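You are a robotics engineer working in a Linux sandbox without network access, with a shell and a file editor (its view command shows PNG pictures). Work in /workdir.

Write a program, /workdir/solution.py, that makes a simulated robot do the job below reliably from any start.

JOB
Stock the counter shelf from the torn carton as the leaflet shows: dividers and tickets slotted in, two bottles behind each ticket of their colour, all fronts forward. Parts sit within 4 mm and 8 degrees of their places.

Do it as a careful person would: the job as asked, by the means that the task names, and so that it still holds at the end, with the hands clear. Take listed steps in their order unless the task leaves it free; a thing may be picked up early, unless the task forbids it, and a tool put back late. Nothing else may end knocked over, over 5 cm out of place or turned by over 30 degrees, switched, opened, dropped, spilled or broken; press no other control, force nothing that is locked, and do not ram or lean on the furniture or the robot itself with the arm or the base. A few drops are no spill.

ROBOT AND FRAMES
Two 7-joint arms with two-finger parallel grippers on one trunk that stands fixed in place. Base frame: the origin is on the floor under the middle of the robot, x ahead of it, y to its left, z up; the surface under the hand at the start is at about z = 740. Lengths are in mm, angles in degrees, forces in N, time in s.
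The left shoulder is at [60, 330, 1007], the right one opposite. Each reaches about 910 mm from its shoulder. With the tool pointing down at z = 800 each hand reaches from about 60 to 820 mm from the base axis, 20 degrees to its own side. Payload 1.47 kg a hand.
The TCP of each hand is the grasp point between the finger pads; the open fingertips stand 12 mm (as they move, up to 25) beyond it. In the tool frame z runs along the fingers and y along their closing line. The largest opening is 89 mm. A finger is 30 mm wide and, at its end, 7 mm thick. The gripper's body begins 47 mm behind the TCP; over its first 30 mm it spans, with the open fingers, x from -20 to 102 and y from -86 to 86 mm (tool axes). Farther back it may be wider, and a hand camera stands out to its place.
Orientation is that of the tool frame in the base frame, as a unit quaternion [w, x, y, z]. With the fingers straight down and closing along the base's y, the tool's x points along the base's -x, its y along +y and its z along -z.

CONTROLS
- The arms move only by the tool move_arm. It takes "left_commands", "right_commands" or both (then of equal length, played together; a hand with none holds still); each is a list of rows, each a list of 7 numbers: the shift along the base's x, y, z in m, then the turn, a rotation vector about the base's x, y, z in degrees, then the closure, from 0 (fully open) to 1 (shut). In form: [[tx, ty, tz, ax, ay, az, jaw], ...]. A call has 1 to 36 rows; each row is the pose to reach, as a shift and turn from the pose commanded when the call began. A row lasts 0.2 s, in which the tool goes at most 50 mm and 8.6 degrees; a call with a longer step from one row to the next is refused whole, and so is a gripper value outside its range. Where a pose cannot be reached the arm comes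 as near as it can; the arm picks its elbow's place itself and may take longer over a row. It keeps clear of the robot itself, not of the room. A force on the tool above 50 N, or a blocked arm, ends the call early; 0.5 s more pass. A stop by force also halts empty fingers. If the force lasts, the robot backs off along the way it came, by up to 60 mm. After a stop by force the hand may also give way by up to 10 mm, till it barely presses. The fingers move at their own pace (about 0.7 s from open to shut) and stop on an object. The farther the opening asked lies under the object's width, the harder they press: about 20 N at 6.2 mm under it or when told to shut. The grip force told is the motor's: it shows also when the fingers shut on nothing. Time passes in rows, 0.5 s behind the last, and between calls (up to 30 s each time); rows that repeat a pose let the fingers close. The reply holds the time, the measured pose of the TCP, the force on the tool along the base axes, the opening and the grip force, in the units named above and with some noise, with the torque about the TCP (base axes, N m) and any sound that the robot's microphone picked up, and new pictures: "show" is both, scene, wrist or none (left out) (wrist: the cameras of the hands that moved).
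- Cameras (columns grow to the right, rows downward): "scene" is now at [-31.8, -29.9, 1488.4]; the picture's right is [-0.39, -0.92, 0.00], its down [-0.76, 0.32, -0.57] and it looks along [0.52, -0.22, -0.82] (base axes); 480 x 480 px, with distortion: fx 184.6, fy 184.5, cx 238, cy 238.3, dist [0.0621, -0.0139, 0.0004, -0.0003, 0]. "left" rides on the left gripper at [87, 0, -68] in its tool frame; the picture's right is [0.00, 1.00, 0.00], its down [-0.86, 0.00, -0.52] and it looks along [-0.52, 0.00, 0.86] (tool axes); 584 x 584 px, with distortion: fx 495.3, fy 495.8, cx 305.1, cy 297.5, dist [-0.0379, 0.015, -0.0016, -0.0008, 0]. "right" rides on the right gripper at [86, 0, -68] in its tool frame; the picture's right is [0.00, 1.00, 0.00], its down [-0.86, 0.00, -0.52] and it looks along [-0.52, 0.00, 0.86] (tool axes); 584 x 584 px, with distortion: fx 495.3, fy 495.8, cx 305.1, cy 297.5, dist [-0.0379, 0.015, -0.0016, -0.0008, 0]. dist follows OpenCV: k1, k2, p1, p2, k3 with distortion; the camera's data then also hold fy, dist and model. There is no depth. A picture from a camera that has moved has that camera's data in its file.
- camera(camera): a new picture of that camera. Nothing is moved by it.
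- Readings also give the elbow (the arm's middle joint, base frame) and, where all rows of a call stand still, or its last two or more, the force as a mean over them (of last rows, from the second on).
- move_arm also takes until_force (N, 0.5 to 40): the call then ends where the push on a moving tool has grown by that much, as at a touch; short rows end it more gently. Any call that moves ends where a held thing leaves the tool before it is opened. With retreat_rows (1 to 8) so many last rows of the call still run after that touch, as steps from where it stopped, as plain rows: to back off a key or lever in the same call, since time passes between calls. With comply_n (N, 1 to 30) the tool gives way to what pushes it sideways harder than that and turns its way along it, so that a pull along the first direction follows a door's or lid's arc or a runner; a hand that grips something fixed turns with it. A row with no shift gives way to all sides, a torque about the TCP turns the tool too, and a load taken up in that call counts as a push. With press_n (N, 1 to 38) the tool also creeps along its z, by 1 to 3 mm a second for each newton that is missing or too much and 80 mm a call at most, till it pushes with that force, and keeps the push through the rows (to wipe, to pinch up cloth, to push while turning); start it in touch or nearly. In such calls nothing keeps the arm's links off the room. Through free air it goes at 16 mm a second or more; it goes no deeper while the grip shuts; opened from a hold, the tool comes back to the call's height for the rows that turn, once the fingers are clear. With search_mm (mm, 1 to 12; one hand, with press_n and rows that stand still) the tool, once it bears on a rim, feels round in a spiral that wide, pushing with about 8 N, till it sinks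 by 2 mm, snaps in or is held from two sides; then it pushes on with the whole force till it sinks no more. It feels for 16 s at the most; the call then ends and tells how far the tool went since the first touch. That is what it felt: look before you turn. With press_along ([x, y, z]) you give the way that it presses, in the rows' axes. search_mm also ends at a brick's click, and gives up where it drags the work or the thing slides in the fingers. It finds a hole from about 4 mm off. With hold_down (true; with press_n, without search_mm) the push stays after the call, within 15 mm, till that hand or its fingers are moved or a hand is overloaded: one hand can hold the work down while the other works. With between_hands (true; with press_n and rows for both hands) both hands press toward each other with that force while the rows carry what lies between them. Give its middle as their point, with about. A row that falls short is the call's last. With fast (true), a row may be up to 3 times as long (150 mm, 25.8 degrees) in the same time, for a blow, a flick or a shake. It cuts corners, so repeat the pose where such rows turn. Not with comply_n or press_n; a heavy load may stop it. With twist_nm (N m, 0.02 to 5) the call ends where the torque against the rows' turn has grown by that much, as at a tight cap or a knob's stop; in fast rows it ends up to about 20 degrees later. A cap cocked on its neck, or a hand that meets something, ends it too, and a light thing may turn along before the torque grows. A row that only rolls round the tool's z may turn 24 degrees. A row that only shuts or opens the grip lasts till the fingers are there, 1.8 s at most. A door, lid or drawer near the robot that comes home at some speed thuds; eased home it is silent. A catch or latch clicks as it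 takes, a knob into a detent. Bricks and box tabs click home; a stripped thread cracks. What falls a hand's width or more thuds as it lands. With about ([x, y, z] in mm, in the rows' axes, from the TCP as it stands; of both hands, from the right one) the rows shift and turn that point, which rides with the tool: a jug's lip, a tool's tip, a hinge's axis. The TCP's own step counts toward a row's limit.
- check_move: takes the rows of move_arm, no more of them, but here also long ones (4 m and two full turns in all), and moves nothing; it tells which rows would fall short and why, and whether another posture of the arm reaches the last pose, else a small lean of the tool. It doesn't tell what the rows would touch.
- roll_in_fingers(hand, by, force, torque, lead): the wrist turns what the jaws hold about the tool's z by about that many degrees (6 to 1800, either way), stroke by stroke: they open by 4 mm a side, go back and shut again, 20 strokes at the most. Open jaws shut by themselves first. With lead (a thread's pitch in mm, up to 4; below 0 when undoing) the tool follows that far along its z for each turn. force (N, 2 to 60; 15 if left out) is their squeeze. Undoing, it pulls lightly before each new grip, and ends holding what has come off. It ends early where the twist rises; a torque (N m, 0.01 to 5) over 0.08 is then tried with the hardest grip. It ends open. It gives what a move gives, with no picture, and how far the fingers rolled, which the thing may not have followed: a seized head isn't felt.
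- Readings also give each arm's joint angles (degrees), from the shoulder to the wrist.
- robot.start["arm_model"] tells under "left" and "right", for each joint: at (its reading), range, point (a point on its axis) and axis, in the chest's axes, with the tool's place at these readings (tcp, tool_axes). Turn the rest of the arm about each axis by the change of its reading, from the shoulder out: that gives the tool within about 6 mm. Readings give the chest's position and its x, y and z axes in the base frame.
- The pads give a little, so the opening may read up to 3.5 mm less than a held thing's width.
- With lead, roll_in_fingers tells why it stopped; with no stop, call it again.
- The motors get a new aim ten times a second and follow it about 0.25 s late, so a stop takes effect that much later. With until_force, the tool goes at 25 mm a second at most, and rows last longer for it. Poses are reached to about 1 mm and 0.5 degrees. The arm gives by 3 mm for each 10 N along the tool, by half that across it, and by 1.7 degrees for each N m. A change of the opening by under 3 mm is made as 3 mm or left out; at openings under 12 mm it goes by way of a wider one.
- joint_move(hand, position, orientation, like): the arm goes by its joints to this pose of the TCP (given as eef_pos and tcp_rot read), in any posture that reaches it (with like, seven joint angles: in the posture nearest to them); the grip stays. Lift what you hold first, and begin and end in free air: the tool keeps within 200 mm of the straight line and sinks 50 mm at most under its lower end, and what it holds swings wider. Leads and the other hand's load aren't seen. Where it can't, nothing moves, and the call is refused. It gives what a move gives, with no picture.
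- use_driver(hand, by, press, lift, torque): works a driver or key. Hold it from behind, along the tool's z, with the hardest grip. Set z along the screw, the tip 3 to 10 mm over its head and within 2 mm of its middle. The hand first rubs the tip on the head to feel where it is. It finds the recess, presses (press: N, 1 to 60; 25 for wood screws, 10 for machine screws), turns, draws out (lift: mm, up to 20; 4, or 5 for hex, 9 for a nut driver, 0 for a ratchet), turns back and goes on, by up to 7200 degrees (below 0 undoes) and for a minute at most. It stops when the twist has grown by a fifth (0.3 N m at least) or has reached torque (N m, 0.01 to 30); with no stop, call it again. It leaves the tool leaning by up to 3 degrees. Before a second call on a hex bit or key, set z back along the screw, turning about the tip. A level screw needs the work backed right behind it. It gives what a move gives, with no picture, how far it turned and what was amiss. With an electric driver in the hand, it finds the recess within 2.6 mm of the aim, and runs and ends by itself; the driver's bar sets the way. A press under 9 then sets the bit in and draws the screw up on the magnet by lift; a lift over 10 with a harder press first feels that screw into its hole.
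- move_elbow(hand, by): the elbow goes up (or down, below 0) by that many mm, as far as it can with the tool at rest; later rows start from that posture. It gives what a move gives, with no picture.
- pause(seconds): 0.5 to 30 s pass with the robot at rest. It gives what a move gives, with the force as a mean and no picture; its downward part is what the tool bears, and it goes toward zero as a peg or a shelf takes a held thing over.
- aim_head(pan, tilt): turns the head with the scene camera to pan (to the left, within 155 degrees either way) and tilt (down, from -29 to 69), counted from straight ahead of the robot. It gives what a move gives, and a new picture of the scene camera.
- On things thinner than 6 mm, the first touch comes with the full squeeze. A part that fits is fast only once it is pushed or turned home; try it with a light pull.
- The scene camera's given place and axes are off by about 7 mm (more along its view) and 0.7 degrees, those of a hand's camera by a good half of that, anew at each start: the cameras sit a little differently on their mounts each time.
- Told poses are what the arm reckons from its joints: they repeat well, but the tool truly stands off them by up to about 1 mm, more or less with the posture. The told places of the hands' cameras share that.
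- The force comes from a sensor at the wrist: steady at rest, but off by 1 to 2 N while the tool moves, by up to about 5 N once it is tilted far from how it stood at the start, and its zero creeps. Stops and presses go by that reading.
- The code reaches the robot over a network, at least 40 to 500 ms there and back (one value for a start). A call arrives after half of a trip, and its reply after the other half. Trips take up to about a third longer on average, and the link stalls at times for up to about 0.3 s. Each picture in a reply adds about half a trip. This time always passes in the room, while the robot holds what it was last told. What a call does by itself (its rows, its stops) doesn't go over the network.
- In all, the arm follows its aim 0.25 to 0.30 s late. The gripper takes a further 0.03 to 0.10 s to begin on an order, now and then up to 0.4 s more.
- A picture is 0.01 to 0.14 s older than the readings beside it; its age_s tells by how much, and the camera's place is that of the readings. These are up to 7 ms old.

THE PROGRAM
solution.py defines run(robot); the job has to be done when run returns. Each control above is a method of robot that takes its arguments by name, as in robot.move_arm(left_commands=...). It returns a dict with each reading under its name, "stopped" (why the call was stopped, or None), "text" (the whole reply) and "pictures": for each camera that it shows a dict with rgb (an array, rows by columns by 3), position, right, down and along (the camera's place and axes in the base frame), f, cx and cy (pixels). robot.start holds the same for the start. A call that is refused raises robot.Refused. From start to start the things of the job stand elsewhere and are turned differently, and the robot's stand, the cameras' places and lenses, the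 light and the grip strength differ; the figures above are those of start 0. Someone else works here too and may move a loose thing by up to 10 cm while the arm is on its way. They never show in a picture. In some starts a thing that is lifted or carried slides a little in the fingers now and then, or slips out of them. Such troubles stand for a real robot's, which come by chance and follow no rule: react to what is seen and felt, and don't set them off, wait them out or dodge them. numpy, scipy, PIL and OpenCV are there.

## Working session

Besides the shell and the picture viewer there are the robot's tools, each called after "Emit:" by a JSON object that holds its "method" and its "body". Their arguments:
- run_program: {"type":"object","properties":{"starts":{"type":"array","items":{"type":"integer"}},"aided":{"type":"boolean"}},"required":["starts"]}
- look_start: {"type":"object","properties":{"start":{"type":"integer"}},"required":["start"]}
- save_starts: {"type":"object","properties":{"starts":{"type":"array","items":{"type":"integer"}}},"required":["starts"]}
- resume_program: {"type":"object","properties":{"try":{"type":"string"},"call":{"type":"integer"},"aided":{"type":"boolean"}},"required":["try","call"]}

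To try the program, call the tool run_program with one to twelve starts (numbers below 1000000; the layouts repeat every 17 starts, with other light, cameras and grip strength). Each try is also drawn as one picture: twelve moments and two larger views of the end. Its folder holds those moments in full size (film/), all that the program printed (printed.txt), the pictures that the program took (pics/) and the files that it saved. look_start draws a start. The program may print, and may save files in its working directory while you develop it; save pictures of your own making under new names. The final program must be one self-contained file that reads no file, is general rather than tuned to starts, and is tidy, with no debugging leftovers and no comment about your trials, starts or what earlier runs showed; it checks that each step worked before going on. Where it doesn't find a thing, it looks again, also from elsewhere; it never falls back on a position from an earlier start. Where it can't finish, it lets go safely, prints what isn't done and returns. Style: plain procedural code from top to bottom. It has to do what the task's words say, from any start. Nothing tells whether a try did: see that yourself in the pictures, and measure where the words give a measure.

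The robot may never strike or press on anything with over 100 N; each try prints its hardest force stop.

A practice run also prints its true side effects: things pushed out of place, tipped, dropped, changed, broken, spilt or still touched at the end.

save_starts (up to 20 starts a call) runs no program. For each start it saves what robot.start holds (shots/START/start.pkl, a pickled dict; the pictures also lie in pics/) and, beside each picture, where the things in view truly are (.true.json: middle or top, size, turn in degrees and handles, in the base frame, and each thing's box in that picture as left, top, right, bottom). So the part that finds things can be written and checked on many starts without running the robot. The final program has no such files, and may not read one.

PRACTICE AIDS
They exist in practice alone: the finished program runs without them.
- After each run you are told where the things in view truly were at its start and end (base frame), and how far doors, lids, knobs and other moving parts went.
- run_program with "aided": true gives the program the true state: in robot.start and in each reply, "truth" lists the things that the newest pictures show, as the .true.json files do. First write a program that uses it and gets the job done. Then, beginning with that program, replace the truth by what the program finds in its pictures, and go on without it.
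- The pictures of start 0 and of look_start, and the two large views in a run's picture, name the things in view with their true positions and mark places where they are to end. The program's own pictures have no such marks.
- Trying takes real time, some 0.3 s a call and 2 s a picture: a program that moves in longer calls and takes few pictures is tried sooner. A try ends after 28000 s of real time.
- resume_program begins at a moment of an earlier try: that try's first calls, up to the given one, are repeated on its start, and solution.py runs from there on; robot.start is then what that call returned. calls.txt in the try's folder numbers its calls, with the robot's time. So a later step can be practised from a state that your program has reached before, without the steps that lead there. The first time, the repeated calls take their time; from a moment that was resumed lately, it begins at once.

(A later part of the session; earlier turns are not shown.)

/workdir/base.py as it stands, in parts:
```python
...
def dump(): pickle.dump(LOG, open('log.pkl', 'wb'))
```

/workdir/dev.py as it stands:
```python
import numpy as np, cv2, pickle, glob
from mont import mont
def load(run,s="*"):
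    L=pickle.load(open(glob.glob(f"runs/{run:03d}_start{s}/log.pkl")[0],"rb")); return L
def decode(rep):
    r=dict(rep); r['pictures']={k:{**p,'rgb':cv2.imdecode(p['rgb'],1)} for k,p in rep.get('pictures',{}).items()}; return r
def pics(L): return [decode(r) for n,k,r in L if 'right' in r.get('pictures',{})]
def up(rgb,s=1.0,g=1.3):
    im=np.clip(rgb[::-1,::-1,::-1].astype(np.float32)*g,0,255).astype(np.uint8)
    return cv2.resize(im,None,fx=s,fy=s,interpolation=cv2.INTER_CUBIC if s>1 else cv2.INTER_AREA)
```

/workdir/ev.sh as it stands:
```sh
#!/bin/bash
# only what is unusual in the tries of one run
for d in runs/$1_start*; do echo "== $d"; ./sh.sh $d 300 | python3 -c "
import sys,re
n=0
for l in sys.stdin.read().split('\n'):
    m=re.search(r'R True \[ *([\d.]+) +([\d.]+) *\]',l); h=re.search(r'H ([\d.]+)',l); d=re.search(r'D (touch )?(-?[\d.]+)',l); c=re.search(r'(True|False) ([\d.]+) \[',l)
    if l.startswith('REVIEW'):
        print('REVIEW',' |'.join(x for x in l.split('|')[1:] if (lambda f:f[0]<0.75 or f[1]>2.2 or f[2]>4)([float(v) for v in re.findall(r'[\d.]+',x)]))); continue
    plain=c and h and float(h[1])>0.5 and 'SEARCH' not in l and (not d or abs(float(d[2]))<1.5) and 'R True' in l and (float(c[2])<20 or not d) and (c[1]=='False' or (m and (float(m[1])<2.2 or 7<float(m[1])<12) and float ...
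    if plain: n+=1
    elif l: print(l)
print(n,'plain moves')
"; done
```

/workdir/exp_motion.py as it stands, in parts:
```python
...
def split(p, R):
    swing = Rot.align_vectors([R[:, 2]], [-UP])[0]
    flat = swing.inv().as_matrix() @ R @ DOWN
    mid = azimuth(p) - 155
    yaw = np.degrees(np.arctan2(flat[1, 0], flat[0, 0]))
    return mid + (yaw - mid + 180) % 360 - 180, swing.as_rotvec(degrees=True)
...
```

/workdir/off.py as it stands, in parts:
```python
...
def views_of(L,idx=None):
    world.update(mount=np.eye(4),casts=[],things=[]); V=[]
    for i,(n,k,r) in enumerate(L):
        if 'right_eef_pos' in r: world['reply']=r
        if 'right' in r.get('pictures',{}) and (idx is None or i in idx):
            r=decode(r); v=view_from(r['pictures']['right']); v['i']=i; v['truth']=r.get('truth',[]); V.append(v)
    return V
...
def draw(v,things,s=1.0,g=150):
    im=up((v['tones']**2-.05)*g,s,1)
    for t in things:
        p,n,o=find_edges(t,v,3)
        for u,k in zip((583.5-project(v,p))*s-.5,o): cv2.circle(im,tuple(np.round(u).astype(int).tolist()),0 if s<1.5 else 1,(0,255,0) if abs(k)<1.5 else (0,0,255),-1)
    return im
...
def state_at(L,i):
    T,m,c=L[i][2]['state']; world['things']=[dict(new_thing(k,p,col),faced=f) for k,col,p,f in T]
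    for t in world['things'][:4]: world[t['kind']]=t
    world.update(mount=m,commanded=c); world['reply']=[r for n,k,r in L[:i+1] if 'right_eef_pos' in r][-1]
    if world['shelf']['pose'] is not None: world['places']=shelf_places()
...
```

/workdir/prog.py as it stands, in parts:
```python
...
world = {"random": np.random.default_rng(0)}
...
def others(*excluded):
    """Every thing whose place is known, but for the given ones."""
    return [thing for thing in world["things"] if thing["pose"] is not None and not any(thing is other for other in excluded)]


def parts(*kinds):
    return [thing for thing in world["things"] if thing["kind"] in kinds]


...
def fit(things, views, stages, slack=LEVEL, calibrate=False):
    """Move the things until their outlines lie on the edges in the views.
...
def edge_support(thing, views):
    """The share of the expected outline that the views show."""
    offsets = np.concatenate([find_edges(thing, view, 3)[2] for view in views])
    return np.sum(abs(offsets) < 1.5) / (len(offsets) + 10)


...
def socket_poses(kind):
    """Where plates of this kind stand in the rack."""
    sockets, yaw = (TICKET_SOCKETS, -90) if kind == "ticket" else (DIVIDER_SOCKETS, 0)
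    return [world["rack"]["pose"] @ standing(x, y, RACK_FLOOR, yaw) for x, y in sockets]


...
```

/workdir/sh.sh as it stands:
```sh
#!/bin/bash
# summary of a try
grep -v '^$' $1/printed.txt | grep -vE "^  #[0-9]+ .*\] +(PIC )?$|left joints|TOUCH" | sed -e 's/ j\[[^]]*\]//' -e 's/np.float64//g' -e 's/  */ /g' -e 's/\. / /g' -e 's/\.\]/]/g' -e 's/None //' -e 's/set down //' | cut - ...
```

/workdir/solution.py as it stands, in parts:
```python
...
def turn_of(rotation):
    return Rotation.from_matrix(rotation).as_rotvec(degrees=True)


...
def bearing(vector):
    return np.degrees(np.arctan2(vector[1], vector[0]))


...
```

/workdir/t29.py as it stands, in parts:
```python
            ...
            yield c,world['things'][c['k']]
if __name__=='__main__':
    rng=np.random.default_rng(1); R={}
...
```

```bash
cd /workdir; ls runs/024_start1*/ | tr '\n' ' '; free -m; dmesg 2>/dev/null | tail -5; ./ev.sh 024 2>&1 | cut -c1-260
```

```text
runs/024_start106/: pics printed.txt solution.py  runs/024_start107/: calls.txt film film.png log.pkl pics printed.txt solution.py  runs/024_start108/: calls.txt film film.png log.pkl pics printed.txt solution.py  runs/024_start109/: calls.txt film film.png log.pkl pics printed.txt solution.py  runs/024_start110/: calls.txt film film.png log.pkl pics printed.txt solution.py  runs/024_start111/: calls.txt film film.png log.pkl pics printed.txt solution.py  runs/024_start112/: calls.txt film film.png log.pkl pics printed.txt solution.py  runs/024_start113/: pics printed.txt solution.py  runs/024_start114/: calls.txt film film.png pics printed.txt solution.py  runs/024_start115/: pics printed.txt solution.py  runs/024_start116/: pics printed.txt solution.py  runs/024_start120/: calls.txt film film.png log.pkl pics printed.txt solution.py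                total        used        free      shared  buff/cache   available
Mem:            3984         358        3530          13         333        3626
Swap:              0           0           0
== runs/024_start106
ticket black True 7.0 [ 0 -0 48] lean 1 0 24 18 [ 489 -306 760] | H 0.47 | D -0.5 | R True [0.8 0.5]
bottle blue False 52.1 [ 0 6 95] lean 35 35 67 73 [ 400 -500 740] | H 0.43 | R missed True [375.2 155.9]
bottle blue False 52.1 [ 0 6 95] lean 35 35 67 73 [ 400 -500 740] | H 0.49
9 plain moves
== runs/024_start107
divider True 0.0 [ 0 0 43] lean 0 0 24 24 [ 566 -179 770] | H 0.89 | D touch 3.8
 #59 t177.5 move_ [567.6, -178.7, 814.8] w4.0 F[-6.0, -4.6, 9.5] ['the right tool went since the first touch: [0.7, 0.5, -1.2]'] | SEARCH 2.0 | R True [1.3 0.6]
ticket pink True 0.0 [ 0 -0 46] lean 0 0 24 24 [ 490 -144 760] | H 0.81 | D -0.2 | R True [2.3 8.1]
ticket yellow True 0.0 [ 0 -0 46] lean 0 0 24 24 [ 490 -214 760] | H 0.8 | D -0.1 | R True [0.9 4.9]
ticket black True 0.0 [ 0 -0 46] lean 1 0 24 24 [ 491 -354 760] | H 0.46 | D touch 1.5 | R True [0.7 0.6]
bottle pink True 1.4 [ 0 0 100] lean 0 0 51 51 [ 589 -144 770] | H 0.71 | D touch 1.0 | R True [2.5 0 ]
bottle blue False 20.9 [-3 0 99] lean 15 15 62 62 [ 400 -720 740] | H 0.68 | D touch 0.8 | R True [460 90.7]
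bottle black True 14.8 [ 0 0 108] lean 0 0 51 40 [ 533 -354 770] | H 0.65
 #437 t1529.4 move_ [370.0, -348.6, 1023.3] w0.0 F[0.2, 0.0, -0.7] ['heard: thud', 'stopped in row 12 (right hand): the held thing left the tool; the commanded pose is now the measured one'] | R lost
RECHECK ticket black 0.81 3.4 1.2
STOCK [('bottle', 'black', ([359.0, -406.0, 807.0], 0))]
CPU 212
17 plain moves
== runs/024_start108
ticket pink True 0.0 [ 0 0 46] lean 1 0 24 24 [ 488 -145 760] | H 0.86 | D touch 1.8 | R True [0.5 1.2]
ticket black True 4.0 [ 0 -0 48] lean 2 0 24 24 [ 489 -355 760] | H 0.56 | D -1.6 | R True [0.3 0.8]
bottle pink True 20.4 [ 0 0 108] lean 0 0 51 38 [ 531 -145 770] | H 0.53 | D touch 0.1 | R True [10.6 0 ]
bottle yellow True 14.8 [ 0 0 108] lean 0 0 51 40 [ 531 -215 770] | H 0.57 | D touch 0.5 | R True [12.4 0 ]
CPU 200
15 plain moves
== runs/024_start109
divider True 32.1 [-9 -0 47] lean 45 45 24 24 [ 616 -219 770] | H 0.92 | D touch -0.3 | R True [1 0.4]
bottle pink False 39.8 [ 0 -5 97] lean 25 25 67 67 [ 440 -440 740] | H 0.63 | D touch 0.7 | R True [443.2 87.8]
bottle pink True 2.3 [ 0 0 100] lean 0 0 51 51 [638 -44 770] | H 0.79 | D touch 0.3 | R True [2.3 0 ]
bottle yellow False 41.6 [ 0 -5 97] lean 25 25 66 66 [ 440 -440 740] | H 0.7 | D touch 0.9 | R True [382.6 89.3]
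CPU 200
20 plain moves
== runs/024_start110
divider True 0.0 [ 0 0 43] lean 0 0 24 24 [ 616 -180 770] | H 0.33 | R missed True [247.3 0.6]
divider True 0.0 [ 0 0 43] lean 1 0 24 24 [ 616 -180 770] | H 0.33 | D touch 0.7 | R True [1.6 0.3]
divider True 0.3 [-1 -0 43] lean 5 5 24 24 [ 616 -250 770] | H 0.43 | R missed True [3.588e+02 3.000e-01]
divider True 0.3 [-1 0 43] lean 5 5 24 24 [ 616 -250 770] | H 0.45 | D touch 0.6 | R True [1.6 0.4]
divider True 3.2 [-3 0 42] lean 15 15 24 24 [ 616 -320 770] | H 0.35 | R missed True [471.5 1.1]
divider True 3.2 [-3 0 42] lean 15 15 24 24 [ 616 -320 770] | H 0.49 | D touch 3.7
 #124 t438.3 move_ [614.4, -319.0, 812.2] w4.0 F[-6.5, -6.5, 7.6] ['the right tool went since the first touch: [2.1, 0.6, -0.8]'] | SEARCH -0.2 | R True [1.8 0.4]
ticket yellow False 5.6 [ 4 -0 45] lean 20 20 24 24 [611 -22 748] | H 0.76 | D touch 7.2
 #166 t607.3 move_ [608.5, -26.1, 792.1] w4.0 F[3.9, 1.6, 2.9] ['the right tool went since the first touch: [-1.9, -0.5, -0.3]'] | SEARCH short -0.8 | R True [206.1 0.6]
bottle pink False 2.1 [ 0 0 100] lean 0 0 51 51 [ 400 -160 740] | H 0.43 | R missed True 
ticket black True 7.3 [-1 -0 48] lean 5 5 24 18 [ 540 -355 760] | H 0.54 | D 0.7 | R True [2.5 2.8]
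bottle pink True 24.3 [ 4 0 114] lean 20 20 50 39 [ 582 -145 770] | H 0.36 | FACING 0.56 | R missed True [524 61.2]
bottle pink True 24.3 [ 4 0 114] lean 20 20 50 39 [ 582 -145 770] | H 0.31 | D touch -1.0 | FACING 0.69 | R True [11.1 0 ]
bottle yellow False 32.4 [ 6 0 98] lean 30 30 62 62 [ 480 -680 740] | H 0.4 | R missed True [398.9 52.7]
bottle yellow False 32.4 [ 6 0 98] lean 30 30 62 62 [ 480 -680 740] | H 0.35 | D touch -0.7 | R True [479.1 78.6]
RECHECK divider 0.92 1.8 0.5
RECHECK divider 0.91 1.8 0.3
RECHECK bottle black 0.42 0.0 0.0
STOCK [('bottle', 'blue', None), ('bottle', 'black', ([611.0, -779.0, 807.0], 0))]
bottle black False 20.1 [-3 0 99] lean 15 15 62 62 [ 480 -720 740] | H 0.5 | D touch -0.7 | R True [383.7 105 ]
RECHECK divider 0.91 2.2 0.5
RECHECK ticket pink 0.92 1.9 1.8
RECHECK ticket black 0.87 1.9 1.5
STOCK [('ticket', 'black', ([337.0, 347.0, 756.0], 110)), ('bottle', 'blue', ([569.0, -650.0, 813.0], 0))]
 #641 t2351.7 move_ [242.4, 236.6, 945.7] w88.8 F[-0.6, -1.4, -0.5] ['right hand out of reach, approached as far as the arm can: row 18 (row 18: the arm would meet the other arm; short by 13.0 mm and 0.0 degrees)']
RECHECK divider 0.89 1.8 0.1
RECHECK ticket pink 0.92 2.4 1.2
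RECHECK bottle blue 0.84 0.7 6.2
RECHECK bottle black 0.87 1.8 0.0 | FACING 0.4
STOCK [('ticket', 'black', ([540.0, -355.0, 777.0], 3))]
bottle black False 28.2 [ 0 0 135] lean 0 0 36 47 [ 440 -540 740] | H 0.53 | D touch -0.7 | R True 
bottle black True 14.8 [ 0 0 108] lean 0 0 51 40 [ 582 -355 770] | H 0.49 | D touch -0.7 | R lost
RECHECK ticket black 0.72 2.0 1.9
STOCK [('ticket', 'black', ([337.0, 345.0, 757.0], 69)), ('bottle', 'black', ([583.0, -354.0, 837.0], 0))]
 #795 t2862.7 move_ [241.8, 235.3, 945.0] w88.8 F[-0.1, -1.8, -0.3] ['right hand out of reach, approached as far as the arm can: row 18 (row 18: the arm would meet the other arm; short by 13.0 mm and 0.0 degrees)']
RECHECK ticket blue 0.94 2.2 1.6
RECHECK ticket pink 0.9 2.9 0.8
STOCK [('ticket', 'black', ([546.0, -355.0, 781.0], 20))]
bottle black False 11.2 [ 0 0 108] lean 0 0 40 51 [ 400 -500 740] | H 0.44 | R missed True 
bottle black False 11.2 [ 0 0 108] lean 0 0 40 51 [ 400 -500 740] | H 0.54 | D touch 1.9 | R True 
bottle blue True 14.8 [ 0 0 108] lean 0 0 51 40 [ 582 -285 770] | H 0.59 | D touch -0.9 | R lost
RECHECK divider 0.86 2.1 0.7
RECHECK divider 0.65 0.0 0.0
STOCK [('divider', None, ([688.0, -321.0, 811.0], 173)), ('bottle', 'blue', ([582.0, -285.0, 838.0], 0))]
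RECHECK ticket pink 0.92 2.1 1.2
RECHECK ticket black 0.8 4.3 4.6
STOCK [('divider', None, ([616.0, -320.0, 800.0], 1)), ('ticket', 'black', ([284.0, 344.0, 758.0], 68))]
 #1067 t3758.0 move_ [223.8, 372.3, 951.8] w88.8 F[0.2, -1.4, 0.9] ['right hand out of reach, approached as far as the arm can: row 8 (row 8: the arm would meet the other arm; short by 10.0 mm and 6.0 degrees)']
RECHECK ticket blue 0.93 2.0 1.0
RECHECK ticket pink 0.91 2.6 2.0
STOCK [('ticket', 'black', ([544.0, -356.0, 781.0], 16))]
Not done: black ticket is not in its place.
Not done: blue bottle is not in its place.
CPU 607
16 plain moves
== runs/024_start111
bottle blue False 24.4 [ 5 0 121] lean 25 25 50 50 [ 440 -640 740] | H 0.35 | FACING 0.05 | R missed False [274.2 160.3]
bottle blue False 24.4 [ 5 0 121] lean 25 25 50 50 [ 440 -640 740] | H 0.36 | D touch -0.1 | R True [407.3 90.1]
bottle blue False 64.5 [10 0 94] lean 55 55 62 62 [ 340 -640 740] | H 0.44 | R missed True [399.5 70.5]
bottle blue False 64.5 [10 0 94] lean 55 55 62 62 [ 340 -640 740] | H 0.42 | D touch 0.3 | R True [460.5 57.4]
bottle blue True 29.0 [ 0 0 135] lean 0 0 47 34 [ 593 -284 770] | H 0.45 | R True [1.1 0 ]
bottle black True 29.0 [ 0 0 150] lean 0 0 45 39 [ 593 -354 770] | H 0.44 | R missed True [9.2 0 ]
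CPU 202
18 plain moves
== runs/024_start112
divider True 0.0 [ 0 0 43] lean 1 0 24 24 [ 614 -225 770] | H 0.82 | D touch 14.8
 #61 t166.2 move_ [608.8, -230.1, 821.2] w4.0 F[-0.5, -0.2, 0.3] ['the right tool went since the first touch: [-5.5, -5.0, -6.0]', 'stopped in row 1 (right hand): it sank and bears again, or is held from two sides; the commanded pose is now the measured one'] 
divider True 0.2 [-1 0 43] lean 2 5 24 24 [ 614 -225 770] | H 0.69 | D touch 14.6
 #76 t219.0 move_ [613.6, -229.5, 811.2] w4.0 F[-0.5, 0.2, 0.6] ['the right tool went since the first touch: [0.0, -3.9, -16.0]', 'stopped in row 1 (right hand): it sank and bears again, or is held from two sides; the commanded pose is now the measured one'] |
divider True 0.0 [ 0 0 43] lean 1 0 24 24 [ 614 -225 770] | H 0.58 | D touch 14.9
 #91 t268.9 move_ [614.8, -229.4, 811.5] w4.0 F[0.0, -0.2, 1.3] ['the right tool went since the first touch: [-0.1, -3.6, -16.0]', 'stopped in row 1 (right hand): it sank and bears again, or is held from two sides; the commanded pose is now the measured one'] 
divider True 0.1 [ 0 0 43] lean 3 0 24 24 [ 614 -225 770] | H 0.75 | R True [3.9 1.4]
divider True 0.0 [ 0 0 43] lean 1 0 24 24 [ 614 -225 770] | H 0.69 | R True [4.1 1.9]
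divider True 0.0 [ 0 0 43] lean 2 0 24 24 [ 614 -225 770] | H 0.74 | D touch 15.1
 #132 t391.3 move_ [615.1, -229.1, 811.7] w4.0 F[-0.2, -0.3, 1.6] ['the right tool went since the first touch: [0.2, -3.8, -16.0]', 'stopped in row 1 (right hand): it sank and bears again, or is held from two sides; the commanded pose is now the measured one']
divider True 0.0 [ 0 0 43] lean 2 0 24 24 [ 614 -225 770] | H 0.64 | R True [3 2.9]
divider True 0.1 [ 0 0 43] lean 3 0 24 24 [ 614 -225 770] | H 0.59 | R True [2.7 3.4]
divider True 0.1 [ 0 0 43] lean 3 0 24 24 [ 614 -225 770] | H 0.66 | R True [4.4 0.3]
divider True 0.0 [ 0 -0 43] lean 0 0 24 24 [ 614 -225 770] | H 0.68 | D touch 15.4
 #187 t556.7 move_ [611.1, -213.9, 827.7] w4.0 F[-0.2, 0.5, 7.1] ['the right tool went since the first touch: [-3.8, 10.4, -0.1]'] | SEARCH short 15.1 | R lost
RECHECK divider 0.88 2.0 1.6
STOCK [('divider', None, ([611.0, -214.0, 814.0], 0))]
divider True 0.0 [ 0 0 43] lean 0 0 24 24 [ 614 -225 770] | H 0.7 | D touch 15.2
 #249 t802.1 move_ [614.4, -228.9, 811.6] w4.0 F[-0.5, -0.7, 1.1] ['the right tool went since the first touch: [-0.6, -3.6, -16.0]', 'stopped in row 1 (right hand): it sank and bears again, or is held from two sides; the commanded pose is now the measured one'
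divider True 0.0 [ 0 -0 43] lean 1 0 24 24 [ 614 -225 770] | H 0.71 | D touch 15.1
 #264 t855.4 move_ [614.7, -228.8, 811.5] w4.0 F[-0.5, -0.4, 1.0] ['the right tool went since the first touch: [-0.6, -3.7, -16.1]', 'stopped in row 1 (right hand): it sank and bears again, or is held from two sides; the commanded pose is now the measured one'
divider True 0.2 [ 0 -0 43] lean 5 0 24 24 [ 614 -225 770] | H 0.66 | R True [2 5.5]
Not done: a divider is not in its place.
Not done: a divider is not in its place.
Not done: a divider is not in its place.
Not done: pink ticket is not in its place.
Not done: yellow ticket is not in its place.
Not done: blue ticket is not in its place.
Not done: black ticket is not in its place.
Not done: pink bottle is not in its place.
Not done: yellow bottle is not in its place.
Not done: blue bottle is not in its place.
Not done: black bottle is not in its place.
Not done: pink bottle is not in its place.
Not done: yellow bottle is not in its place.
Not done: blue bottle is not in its place.
Not done: black bottle is not in its place.
CPU 193
0 plain moves
== runs/024_start113
divider True 0.0 [ 0 0 43] lean 0 0 24 24 [ 564 -179 770] | H 0.71 | D touch 2.3
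 #60 t175.1 move_ [563.7, -179.0, 814.6] w5.2 F[-3.2, 3.5, 8.7] ['the right tool went since the first touch: [-0.5, -0.4, -0.3]'] | SEARCH 2.0 | R True [0.7 0.7]
divider True 0.3 [-1 0 43] lean 5 5 24 24 [ 564 -319 770] | H 0.91 | D touch 6.3
 #102 t313.5 move_ [562.0, -318.5, 818.5] w4.0 F[0.7, -1.9, 0.2] ['the right tool went since the first touch: [-2.0, -0.1, 0.1]', 'stopped in row 1 (right hand): it sank and bears again, or is held from two sides; the commanded pose is now the measured one'] |
bottle blue True 1.0 [ 0 0 108] lean 0 0 51 51 [ 586 -283 770] | H 0.56
 #271 t905.7 move_ [672.1, -480.5, 992.2] w0.0 F[-0.3, 0.4, -0.5] ['stopped in row 5 (right hand): the held thing left the tool; the commanded pose is now the measured one'] | R lost
8 plain moves
== runs/024_start114
ticket yellow True 0.0 [ 0 0 46] lean 0 0 24 24 [ 488 -215 760] | H 0.57 | D -1.3 | R True [1.8 5.8]
ticket yellow True 14.2 [ 0 0 53] lean 6 0 24 24 [ 488 -215 760] | H 0.55
 #164 t465.0 joint [335.2, -230.7, 899.0] w88.8 F[-3.1, 1.9, 18.1] ['stopped (right hand): the force on the tool passed its limit at 68 N (the readings are from after the stop); the commanded pose is now the measured one'] | R True [0.7 0.9]
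ticket blue True 0.0 [ 0 0 46] lean 1 0 24 24 [ 488 -285 760] | H 0.81 | D 1.0 | R True [2.1 6.4]
ticket black True 0.0 [ 0 -0 46] lean 2 0 24 24 [ 488 -355 760] | H 0.67 | D -0.2 | R True [2.5 7.2]
ticket black True 14.4 [ 0 0 53] lean 7 0 24 24 [ 488 -355 760] | H 0.48 | R True [0.6 0.4]
5 plain moves
== runs/024_start115
bottle blue True 0.6 [-1 0 99] lean 5 5 51 51 [ 587 -235 770] | H 0.48 | D touch 0.4 | R True [1.2 0 ]
bottle black True 0.0 [ 0 0 100] lean 0 0 51 51 [ 587 -305 770]
9 plain moves
== runs/024_start116
divider True 0.3 [-1 -0 43] lean 5 5 24 24 [ 566 -320 770] | H 0.92 | D touch 7.1
 #101 t309.3 move_ [564.1, -321.3, 815.5] w3.9 F[0.1, -0.2, 9.0] ['the right tool went since the first touch: [-2.0, -1.4, -0.4]'] | SEARCH 2.9 | R True [1.2 0.8]
ticket yellow True 0.0 [ 0 -0 46] lean 0 0 24 24 [ 490 -215 760] | H 0.87 | D touch 1.7 | R True [1.9 7.3]
ticket blue True 0.0 [ 0 0 46] lean 0 0 24 24 [ 490 -285 760] | H 0.87
 #175 t534.1 move_ [382.5, -193.1, 906.6] w0.0 F[0.3, 0.2, -0.5] ['stopped in row 15 (right hand): the held thing left the tool; the commanded pose is now the measured one'] | R lost
4 plain moves
== runs/024_start120
divider True 1.4 [-2 0 43] lean 10 10 24 24 [ 565 -179 770] | H 0.79 | D touch 12.4
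 #60 t178.7 move_ [562.5, -179.7, 811.6] w4.1 F[2.6, -1.0, 7.4] ['the right tool went since the first touch: [-1.4, -0.2, -0.3]'] | SEARCH short -1.0 | R True [1.3 0.5]
divider True 0.4 [-1 -0 43] lean 5 5 24 24 [ 566 -249 770] | H 0.92 | D touch 11.4
 #81 t258.4 move_ [564.5, -249.8, 811.3] w5.4 F[-1.6, -8.1, 8.8] ['the right tool went since the first touch: [-1.5, -0.5, -0.2]'] | SEARCH short -1.5
 #82 t260.2 move_ [564.2, -249.6, 811.0] w24.1 F[-0.2, -0.4, -0.2] ["right hand out of reach, approached as far as the arm can: row 1 (row 1: the arm can't take that pose from this posture; short by 0.0 mm and 3.0 degrees)"] | R True [0.9 0.3]
divider True 0.3 [-1 -0 43] lean 5 5 24 24 [ 566 -319 770] | H 0.81 | D touch 11.3
 #102 t339.7 move_ [563.4, -319.9, 811.7] w4.1 F[-2.4, -0.2, 9.6] ['the right tool went since the first touch: [-1.7, -0.4, -0.2]'] | SEARCH short -1.1 | R True [1.4 0.3]
bottle blue True 8.7 [-5 0 98] lean 25 25 51 51 [ 588 -284 770] | H 0.5 | D touch -0.2 | R True [0.6 0 ]
bottle pink True 20.4 [ 0 0 108] lean 0 0 51 38 [ 532 -144 770] | H 0.54 | D touch 0.1 | R True [12 0]
bottle black True 14.8 [ 0 0 108] lean 0 0 51 40 [ 532 -354 770] | H 0.54
 #417 t1471.4 move_ [339.1, -57.0, 1000.9] w0.0 F[-0.7, -0.8, -0.7] ['stopped in row 5 (right hand): the held thing left the tool; the commanded pose is now the measured one'] | R lost
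RECHECK ticket pink 0.92 1.8 0.9
STOCK [('bottle', 'black', ([339.0, -62.0, 808.0], 0))]
bottle black True 14.8 [ 0 0 108] lean 0 0 51 40 [ 532 -354 770] | H 0.43 | R missed True [357.1 91.2]
bottle black True 14.8 [ 0 0 108] lean 0 0 51 40 [ 532 -354 770] | H 0.45 | D touch 0.2 | R True [9.9 0 ]
CPU 217
15 plain moves
```

```bash
cd /workdir && cat > mkcal.py <<'E'
from off import *
import sys,pickle,glob,os
for d in sys.argv[1:]:
    if not os.path.exists(d+'/log.pkl'): continue
    L=pickle.load(open(d+'/log.pkl','rb')); idx=[i for i,(n,k,r) in enumerate(L) if n=='camera']
    if len(idx)<23 or 'state' not in L[idx[22]][2]: continue
    T=L[idx[14]+3][2]['state'][0]
    if T[0][2] is None or T[1][2] is None: continue
    pickle.dump(L[:idx[22]+1],open('/workdir/cal/'+os.path.basename(d)+'.pkl','wb'))
    S,m,c=L[idx[22]][2]['state']; sh=S[0][2]; ra=S[1][2]
    e=lambda P,o: np.r_[(P[:2,3]-o+25)%50-25,P[2,3]-740,bearing(P[:3,0])].round(1)
    print(os.path.basename(d),'rough',e(T[0][2],(15,0)),e(T[1][2],(35,0)),'fit',e(sh,(15,0)),e(ra,(35,0)),'mount',m[:3,3].round(1),turn_of(m[:3,:3]).round(2),flush=True)
E
mkdir -p cal; python3 mkcal.py runs/017_* runs/021_* runs/023_* runs/024_* | sed 's/  */ /g'; grep -l move_elbow runs/*/solution.py *.py | head
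```

```text
017_start0 rough [1. 2. 0. 0.] [ 1. -2. 0. -3.] fit [-0.2 0.9 0.2 0. ] [-0.1 0.9 0.4 -0. ] mount [ 2.3 -0.9 -1.4] [ 0.18 0.02 -0.21]
017_start4 rough [-1. -2. 0. 0.] [-1. 6. 0. 0.] fit [-1.3 -0.4 0.2 0.1] [-1.6 -0.6 0.1 0.1] mount [ 2.3 1.3 -1.6] [ 0.13 -0.23 -0.45]
017_start7 rough [1. 0. 0. 0.] [-3. 4. 0. 0.] fit [-0.4 -1.2 -0. -0. ] [-0.4 -1.4 -0. 0. ] mount [3.2 1.1 1.3] [-0.13 0.13 0.12]
017_start9 rough [1. 0. 0. 0.] [1. 8. 0. 0.] fit [0.8 0.6 0. 0.1] [ 0.5 0.5 -0. 0.1] mount [ 1.2 4.3 -0.8] [0.17 0.14 0.15]
021_start1 rough [3. 4. 0. 0.] [3. 8. 0. 0.] fit [0.4 2. 0.3 0.1] [-0.2 2. 0.2 0.1] mount [ 1.4 2.5 -0.6] [ 0.38 0.13 -0.28]
021_start10 rough [1. 6. 0. 0.] [ 1. 6. 0. -3.] fit [-0. 0.9 0.3 0. ] [-0. 0.8 0.3 0. ] mount [-4.7 -1.2 2. ] [-0.21 0.29 -0.06]
021_start5 rough [-1. 4. 0. 0.] [-1. 4. 0. -1.5] fit [-0.6 1.3 0.1 0.1] [-0.9 1.3 0.5 0.1] mount [ 2. 1.5 -6.9] [ 0.04 -0.36 -0.18]
023_start100 rough [3. 0. 0. 0.] [-1. 4. 0. -3.] fit [-1. -0.6 -0. -0. ] [-1. -0.7 0.1 0. ] mount [-2.3 2.2 -9.3] [ 0.07 -0.11 -0.4 ]
023_start101 rough [ 3. -2. 0. 0.] [-1. 6. 0. 0.] fit [ 0.6 -0.1 0.1 0.1] [ 0.3 -0.3 -0.1 0.1] mount [2.8 3.5 2. ] [-0.09 -0.29 -0.26]
023_start102 rough [1. 2. 0. 0.] [ 1. 6. 0. -3.] fit [ 0.8 0.5 0. -0. ] [0.8 0.4 0.2 0. ] mount [-0.3 1. -1.5] [-0.15 0.07 -0.4 ]
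023_start103 rough [3. 4. 0. 0.] [-1. 0. 0. 0.] fit [0.7 0.8 0.2 0.1] [-0.2 0.7 0.3 0.2] mount [ 0.5 1.2 -8.5] [0.32 0.3 0.5 ]
023_start104 rough [ 5. -2. 0. 0.] [ 5. 2. 0. -3.] fit [ 1.8 -0. 0.1 0.1] [ 2. -0.1 0.6 -0.5] mount [ 5.8 -3.8 5.3] [ 0.11 -0.14 0.15]
023_start105 rough [-1. -4. 0. 0.] [-1. 4. 0. 0.] fit [-0.5 -1.5 0. 0. ] [-0.6 -1.7 -0.3 0. ] mount [ 2.2 -1.5 -0.7] [-0.25 -0.16 -0.19]
024_start107 rough [3. 4. 0. 0.] [3. 4. 0. 0.] fit [1.5 0.6 0.1 0.1] [1.3 0.6 0.1 0.1] mount [ 1.5 1.5 -4.6] [ 0.15 -0.01 -0.16]
024_start108 rough [-1. -4. 0. 0.] [-1. 0. 0. 0.] fit [-0.4 -0. 0. 0.1] [-0.9 -0.2 0.1 0.1] mount [ 4.4 0.1 -4.9] [-0.21 0.27 -0.45]
024_start109 rough [1. 0. 0. 0.] [-3. 4. 0. 0.] fit [ 0.7 0.6 -0.1 0.1] [ 0.5 0.4 -0.1 0.1] mount [-1.7 2.1 -1.6] [-0.04 0.37 0.33]
024_start110 rough [1. 0. 0. 0.] [ 1. 0. 0. -1.5] fit [ 0.7 -0. 0.1 0. ] [ 0.4 -0. 0. 0.2] mount [-1.5 3.5 -3.8] [-0.02 0.59 -0.34]
024_start111 rough [1. 0. 0. 0.] [-3. 4. 0. 0.] fit [0.2 1. 0.1 0.1] [-0.1 0.9 0.2 0. ] mount [2.2 2.3 0.6] [0.25 0.24 0.35]
024_start112 rough [-3. 14. 0. 0.] [-7. 10. 0. 0.] fit [-1. 4.6 -0.1 -0. ] [-0.8 -0.4 -0.5 -0. ] mount [-5.5 4.5 -0.9] [-0.25 0.06 0.21]
024_start120 rough [3. 4. 0. 0.] [-1. 4. 0. -1.5] fit [0.5 1.3 0.1 0. ] [0.3 1.3 0.3 0.1] mount [-3.1 1.3 6.6] [-0.01 -0.27 -0.57]
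```

```bash
cd /workdir && cat > t33.py <<'E'
from off import *
import sys
run,s=map(int,sys.argv[1].split(':')); L=load(run,s); want=list(map(int,sys.argv[2:])); cams=[i for i,(n,k,r) in enumerate(L) if n=='camera']
want=[min(cams,key=lambda c:abs(c-w)) for w in want]
V=views_of(L,cams[:22:4]+want); ims=[]
for v in V:
    if v['i'] in want:
        state_at(L,v['i']+1); im=draw(v,[t for t in others() if t['kind']!='leaflet'],1.0,150); cv2.putText(im,str(v['i']),(5,20),0,.7,(0,255,255),2); ims.append(im)
while len(ims)%3: ims.append(ims[0]*0)
cv2.imwrite('v/a.png',np.vstack([np.hstack(ims[k:k+3]) for k in range(0,len(ims),3)]))
E
grep -v '^$' runs/024_start110/printed.txt | sed -n 20,48p | cut -c1-100; python3 t33.py 24:110 36 40 44 50 55 58
```

```text
  #37 t80.2 move_ [595.9, -158.5, 999.7] w88.8 F[0.1, 0.0, 0.1] j[13, 17, 6, 90, -2, 73, -71]  
  #39 t84.8 move_ [530.8, -218.2, 999.3] w88.8 F[0.0, -0.1, -0.2] j[5, 2, 9, 110, 0, 69, -146]  
  #41 t89.1 move_ [546.6, 66.6, 999.2] w88.8 F[-0.1, -0.1, 0.1] j[29, 34, 16, 66, -9, 82, -126]  
  #43 t94.1 move_ [607.0, 117.8, 1005.6] w88.8 F[-0.3, -0.4, -0.3] j[38, 45, 4, 48, -3, 78, -50]  
  #45 t99.4 move_ [680.3, 39.5, 1012.7] w88.8 F[-0.2, -0.4, -0.2] j[35, 46, -8, 48, 7, 74, 18]  
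  #47 t135.7 move_ [635.2, -87.5, 908.0] w88.8 F[0.1, -0.2, 0.0] j[28, 29, -16, 93, 43, 60, 81]  
  #49 t143.9 move_ [578.7, 165.2, 943.4] w88.8 F[-0.1, -0.4, -0.2] j[52, 51, -3, 48, -19, 75, -30]  
  #51 t150.4 move_ [487.4, 26.5, 909.2] w88.8 F[0.2, -0.5, -0.4] j[34, 8, 8, 127, -36, 23, -123]  
PLAN divider None True 0.0 [ 0.  0. 43.] lean 0 0 24 24 [ 616. -180.  770.]
  #53 t159.7 move_ [636.3, 65.2, 871.1] w23.5 F[0.2, -0.1, -0.1] j[40, 56, -12, 50, 10, 75, 30]  
HOVER 0.33
  #55 t166.2 move_ [636.1, -87.7, 909.9] w88.8 F[0.0, -0.1, 0.0] j[27, 29, -16, 93, 43, 60, 81]  
  #57 t174.6 move_ [579.1, 165.3, 944.9] w88.8 F[-0.2, -0.3, 0.0] j[53, 52, -6, 48, -18, 75, -31]  
  #59 t181.0 move_ [487.5, 26.8, 909.7] w88.8 F[0.0, -0.7, -0.4] j[35, 8, 6, 127, -36, 23, -123]  
RESULT missed True [247.3   0.6]
PLAN divider None True 0.0 [ 0.  0. 43.] lean 1 0 24 24 [ 616. -180.  770.]
  #61 t190.6 move_ [635.9, 65.2, 871.0] w24.4 F[-0.2, 0.0, 0.1] j[41, 56, -14, 50, 12, 75, 30]  
HOVER 0.33
  #63 t197.9 move_ [636.0, 65.9, 791.2] w24.4 F[-0.3, 0.0, 0.3] j[41, 59, -12, 58, 13, 64, 29]  
  #64 t199.9 move_ [636.3, 66.2, 791.7] w4.0 F[-0.4, 0.7, 0.3] j[41, 58, -12, 58, 13, 63, 29]  
  #65 t205.5 move_ [613.0, -179.5, 914.2] w4.0 F[-0.2, 0.1, 0.0] j[35, 24, -23, 96, 10, 62, 8]  
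  #66 t213.8 move_ [616.4, -179.7, 813.5] w4.0 F[0.2, 0.2, 1.5] j[32, 32, -20, 102, 14, 48, 6]  ['st
DOWN touch 0.7
  #67 t215.6 move_ [615.4, -179.5, 813.6] w23.9 F[-0.1, 0.0, 0.3] j[33, 32, -20, 102, 14, 48, 6]  
  #68 t218.1 move_ [614.8, -179.7, 964.7] w23.9 F[-0.4, 0.1, 0.3] j[33, 22, -22, 91, 8, 69, 10]  
  #69 t223.8 move_ [615.2, -333.5, 931.5] w88.8 F[-0.1, -0.2, 0.0] j[16, 26, -34, 96, 43, 77, 59]  
  #71 t231.5 move_ [611.1, -28.8, 933.7] w88.8 F[-0.1, 0.4, 0.1] j[41, 52, -8, 47, -17, 97, -54]  
  #73 t235.8 move_ [481.7, -103.2, 931.4] w88.8 F[0.0, -0.2, -0.4] j[45, -2, -8, 130, -39, 47, -86] 
RESULT set down True [1.6 0.3]
```

View /workdir/v/a.png

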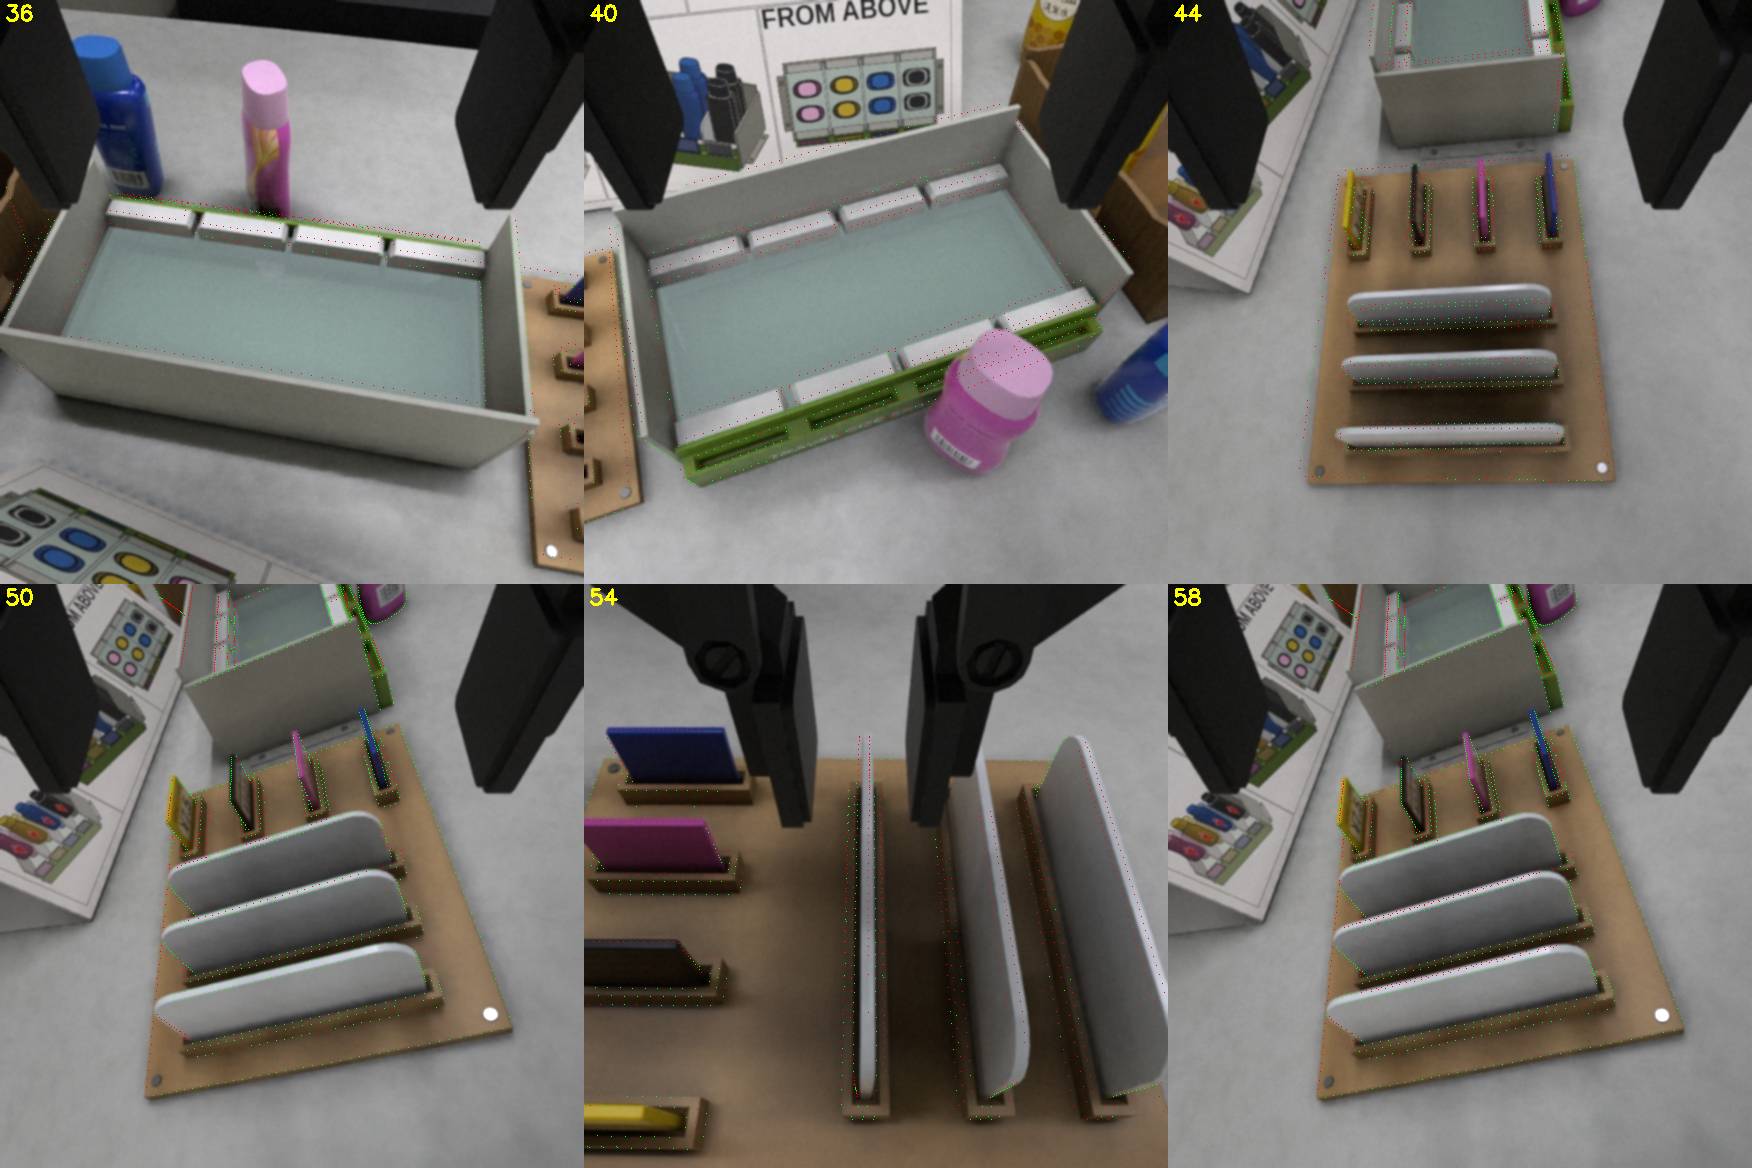

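```bash
cd /workdir && sed -i 's/L\[:idx\[22\]+1\]/L[:idx[min(45,len(idx)-1)]+1]/' mkcal.py && python3 mkcal.py runs/017_* runs/021_* runs/023_* runs/024_* >/dev/null; cat > t34.py <<'E'
from off import *
import sys,pickle,glob,os
def calcases(pat='*'):
    for f in sorted(glob.glob(f'cal/{pat}.pkl')):
        L=pickle.load(open(f,'rb')); idx=[i for i,(n,k,r) in enumerate(L) if n=='camera']; V=views_of(L,idx[:15:3]+idx[15:]); V=V[5:]
        state_at(L,idx[14]+3); rough=[world[k]['pose'] for k in ('shelf','rack')]
        state_at(L,idx[22]); 
        yield os.path.basename(f)[:-4],L,V,rough
def plates():
    for plate, pose in zip(parts("divider") + parts("ticket"), socket_poses("divider") + socket_poses("ticket")): plate["pose"] = pose
def report(tag,V):
    sh,ra,m=world['shelf'],world['rack'],world['mount']
    e=lambda P,o: np.r_[(P[:2,3]-o+25)%50-25,P[2,3]-740].round(1)
    print(tag,'sup %.2f %.2f later %.2f %.2f'%(edge_support(sh,V[:7]),edge_support(ra,V[:7]),edge_support(sh,V[7:]),edge_support(ra,V[7:])),e(sh['pose'],(15,0)),e(ra['pose'],(35,0)),'m',m[:3,3].round(1),turn_of(m[:3,:3]).round(2),flush=True)
if __name__=='__main__':
  for name,L,V,rough in calcases(*sys.argv[1:]):
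    F=[world['shelf'],world['rack']]; report(name,V)
    for _ in range(3): fit(F,V[:7],((3,4),(3,0),(2,0),(2,0)),calibrate=True); plates()
    report('   more   ',V)
    for _ in range(3): fit(F,V,((3,4),(3,0),(2,0),(2,0)),calibrate=True); plates()
    report('   all    ',V)
E
(python3 t34.py '02[14]*' > v/o1.txt & python3 t34.py '023*' > v/o2.txt; wait); cat v/o1.txt v/o2.txt | sed 's/  */ /g;s/\[ /[/g'
```

```text
021_start1 sup 0.89 0.87 later 0.68 0.87 [0.4 2. 0.3] [-0.2 2. 0.2] m [1.4 2.5 -0.6] [0.38 0.13 -0.28]
 more sup 0.89 0.87 later 0.68 0.87 [0.4 2. 0.3] [-0.2 2. 0.2] m [1.4 2.4 -0.6] [0.38 0.14 -0.28]
 all sup 0.89 0.87 later 0.73 0.89 [0.4 2. -1. ] [-0.1 2. -1.1] m [1.6 1.5 0.7] [0.34 0.12 -0.26]
021_start10 sup 0.92 0.89 later 0.74 0.91 [-0. 0.9 0.3] [-0. 0.8 0.3] m [-4.7 -1.2 2. ] [-0.21 0.29 -0.06]
 more sup 0.92 0.89 later 0.74 0.91 [-0. 0.9 0.3] [-0.1 0.8 0.2] m [-4.9 -1.3 2. ] [-0.2 0.32 -0.05]
 all sup 0.92 0.88 later 0.76 0.92 [-0. 1. -0.8] [-0.1 1. -0.9] m [-4.9 -2. 3. ] [-0.24 0.3 -0.05]
021_start5 sup 0.87 0.85 later 0.70 0.86 [-0.6 1.3 0.1] [-0.9 1.3 0.5] m [2. 1.5 -6.9] [0.04 -0.36 -0.18]
 more sup 0.87 0.85 later 0.70 0.87 [-0.6 1.3 0.2] [-0.8 1.3 0.3] m [2.1 1.6 -6.9] [0.05 -0.37 -0.18]
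 all sup 0.87 0.86 later 0.71 0.89 [-0.6 1.3 -0.9] [-0.8 1.2 -0.8] m [2.2 0.7 -5.8] [-0.02 -0.39 -0.18]
024_start107 sup 0.91 0.86 later 0.64 0.82 [1.5 0.6 0.1] [1.3 0.6 0.1] m [1.5 1.5 -4.6] [0.15 -0.01 -0.16]
 more sup 0.91 0.86 later 0.64 0.85 [1.5 0.6 -0. ] [1.3 0.6 -0.1] m [1.5 1.5 -4.5] [0.16 -0.01 -0.15]
 all sup 0.91 0.86 later 0.70 0.90 [1.5 0.6 -1.5] [1.4 0.7 -1.6] m [1.4 0.6 -3.2] [0.14 0.01 -0.12]
024_start108 sup 0.88 0.85 later 0.67 0.85 [-0.4 -0. 0. ] [-0.9 -0.2 0.1] m [4.4 0.1 -4.9] [-0.21 0.27 -0.45]
 more sup 0.89 0.85 later 0.67 0.86 [-0.4 -0. -0.2] [-0.9 -0.2 -0.1] m [4.4 -0. -4.7] [-0.21 0.27 -0.45]
 all sup 0.89 0.85 later 0.70 0.89 [-0.3 -0.2 -0.7] [-0.6 -0.3 -0.7] m [4.5 -0.7 -4.1] [-0.29 0.29 -0.43]
024_start109 sup 0.92 0.91 later 0.77 0.91 [0.7 0.6 -0.1] [0.5 0.4 -0.1] m [-1.7 2.1 -1.6] [-0.04 0.37 0.33]
 more sup 0.92 0.91 later 0.77 0.91 [0.7 0.6 -0.2] [0.5 0.4 -0.1] m [-1.7 2.1 -1.6] [-0.04 0.36 0.34]
 all sup 0.92 0.91 later 0.77 0.92 [0.8 0.6 -0.8] [0.5 0.5 -0.8] m [-1.6 1.6 -0.9] [-0.06 0.33 0.33]
024_start110 sup 0.89 0.87 later 0.54 0.56 [0.7 -0. 0.1] [0.4 -0. 0. ] m [-1.5 3.5 -3.8] [-0.02 0.59 -0.34]
 more sup 0.88 0.87 later 0.54 0.56 [0.8 -0. 0.5] [0.4 -0. 0.3] m [-1.5 3.7 -4. ] [-0.01 0.59 -0.34]
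 all sup 0.83 0.83 later 0.63 0.77 [0.7 0.2 1.8] [0.8 0.1 1.9] m [-0.5 3.9 -4.5] [-0.04 0.46 -0.25]
024_start111 sup 0.91 0.87 later 0.69 0.85 [0.2 1. 0.1] [-0.1 0.9 0.2] m [2.2 2.3 0.6] [0.25 0.24 0.35]
 more sup 0.91 0.87 later 0.69 0.87 [0.1 1. -0.1] [-0.1 0.9 0. ] m [2.2 2.2 0.8] [0.25 0.24 0.36]
 all sup 0.90 0.87 later 0.72 0.90 [0.3 1. -1. ] [0.2 0.9 -0.9] m [2.5 1.5 1.7] [0.2 0.21 0.37]
024_start112 sup 0.72 0.88 later 0.66 0.76 [-1. 4.6 -0.1] [-0.8 -0.4 -0.5] m [-5.5 4.5 -0.9] [-0.25 0.06 0.21]
 more sup 0.88 0.88 later 0.77 0.76 [-1. -0.4 -0.6] [-0.8 -0.4 -0.6] m [-5.5 4.3 -0.9] [-0.25 0.06 0.2 ]
 all sup 0.87 0.85 later 0.80 0.88 [-0.8 -0.4 -1.7] [-1. -0.3 -1.7] m [-5.7 3.6 0.2] [-0.28 0.04 0.12]
024_start120 sup 0.93 0.90 later 0.68 0.87 [0.5 1.3 0.1] [0.3 1.3 0.3] m [-3.1 1.3 6.6] [-0.01 -0.27 -0.57]
 more sup 0.93 0.90 later 0.67 0.87 [0.5 1.3 0.3] [0.4 1.3 0.4] m [-3.2 1.4 6.5] [-0.01 -0.27 -0.57]
 all sup 0.93 0.90 later 0.72 0.93 [0.5 1.2 -1.2] [0.5 1.3 -1. ] m [-3.1 0.4 7.8] [-0.06 -0.27 -0.56]
023_start100 sup 0.91 0.89 later 0.65 0.82 [-1. -0.6 -0. ] [-1. -0.7 0.1] m [-2.3 2.2 -9.3] [0.07 -0.11 -0.4 ]
 more sup 0.91 0.89 later 0.65 0.84 [-1. -0.6 -0. ] [-1. -0.7 -0. ] m [-2.5 2.3 -9.3] [0.09 -0.09 -0.4 ]
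 all sup 0.90 0.89 later 0.71 0.91 [-1. -0.6 -1.7] [-1. -0.7 -1.7] m [-2.2 1.3 -7.8] [0.06 -0.11 -0.38]
023_start101 sup 0.90 0.88 later 0.67 0.84 [0.6 -0.1 0.1] [0.3 -0.3 -0.1] m [2.8 3.5 2. ] [-0.09 -0.29 -0.26]
 more sup 0.90 0.88 later 0.68 0.85 [0.6 -0.1 0. ] [0.3 -0.3 -0.2] m [2.8 3.4 2. ] [-0.09 -0.29 -0.25]
 all sup 0.90 0.87 later 0.71 0.89 [0.6 -0.1 -1.3] [0.4 -0.1 -1.5] m [2.9 2.4 3.2] [-0.14 -0.3 -0.25]
023_start102 sup 0.89 0.85 later 0.66 0.84 [0.8 0.5 0. ] [0.8 0.4 0.2] m [-0.3 1. -1.5] [-0.15 0.07 -0.4 ]
 more sup 0.89 0.85 later 0.66 0.85 [0.8 0.5 -0. ] [0.8 0.4 0.1] m [-0.3 0.9 -1.5] [-0.14 0.08 -0.39]
 all sup 0.89 0.85 later 0.67 0.87 [0.8 0.3 -0.5] [0.8 0.3 -0.5] m [-0.3 0.4 -0.9] [-0.18 0.09 -0.39]
023_start103 sup 0.90 0.86 later 0.64 0.78 [0.7 0.8 0.2] [-0.2 0.7 0.3] m [0.5 1.2 -8.5] [0.32 0.3 0.5 ]
 more sup 0.90 0.87 later 0.65 0.82 [0.7 0.8 0.2] [-0.1 0.7 0.1] m [0.6 1.2 -8.5] [0.34 0.29 0.5 ]
 all sup 0.90 0.86 later 0.69 0.89 [0.7 0.8 -1.1] [0.2 0.8 -1.2] m [1.2 0.3 -7.3] [0.29 0.21 0.54]
023_start104 sup 0.92 0.76 later 0.56 0.61 [1.8 -0. 0.1] [2. -0.1 0.6] m [5.8 -3.8 5.3] [0.11 -0.14 0.15]
 more sup 0.92 0.87 later 0.56 0.77 [1.8 0.1 0.2] [1.2 0.1 0.3] m [5.5 -3.7 5.1] [0.14 -0.1 0.14]
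 all sup 0.91 0.88 later 0.67 0.87 [1.7 0.2 -1.6] [1.2 0.5 -1.5] m [5.5 -4.9 6.8] [0.08 -0.11 0.2 ]
023_start105 sup 0.91 0.87 later 0.66 0.86 [-0.5 -1.5 0. ] [-0.6 -1.7 -0.3] m [2.2 -1.5 -0.7] [-0.25 -0.16 -0.19]
 more sup 0.91 0.87 later 0.67 0.87 [-0.5 -1.5 -0.1] [-0.6 -1.7 -0.5] m [2.2 -1.6 -0.6] [-0.25 -0.16 -0.19]
 all sup 0.90 0.87 later 0.70 0.91 [-0.5 -1.3 -1.2] [-0.5 -1.4 -1.7] m [2.2 -2.3 0.4] [-0.25 -0.16 -0.14]
```

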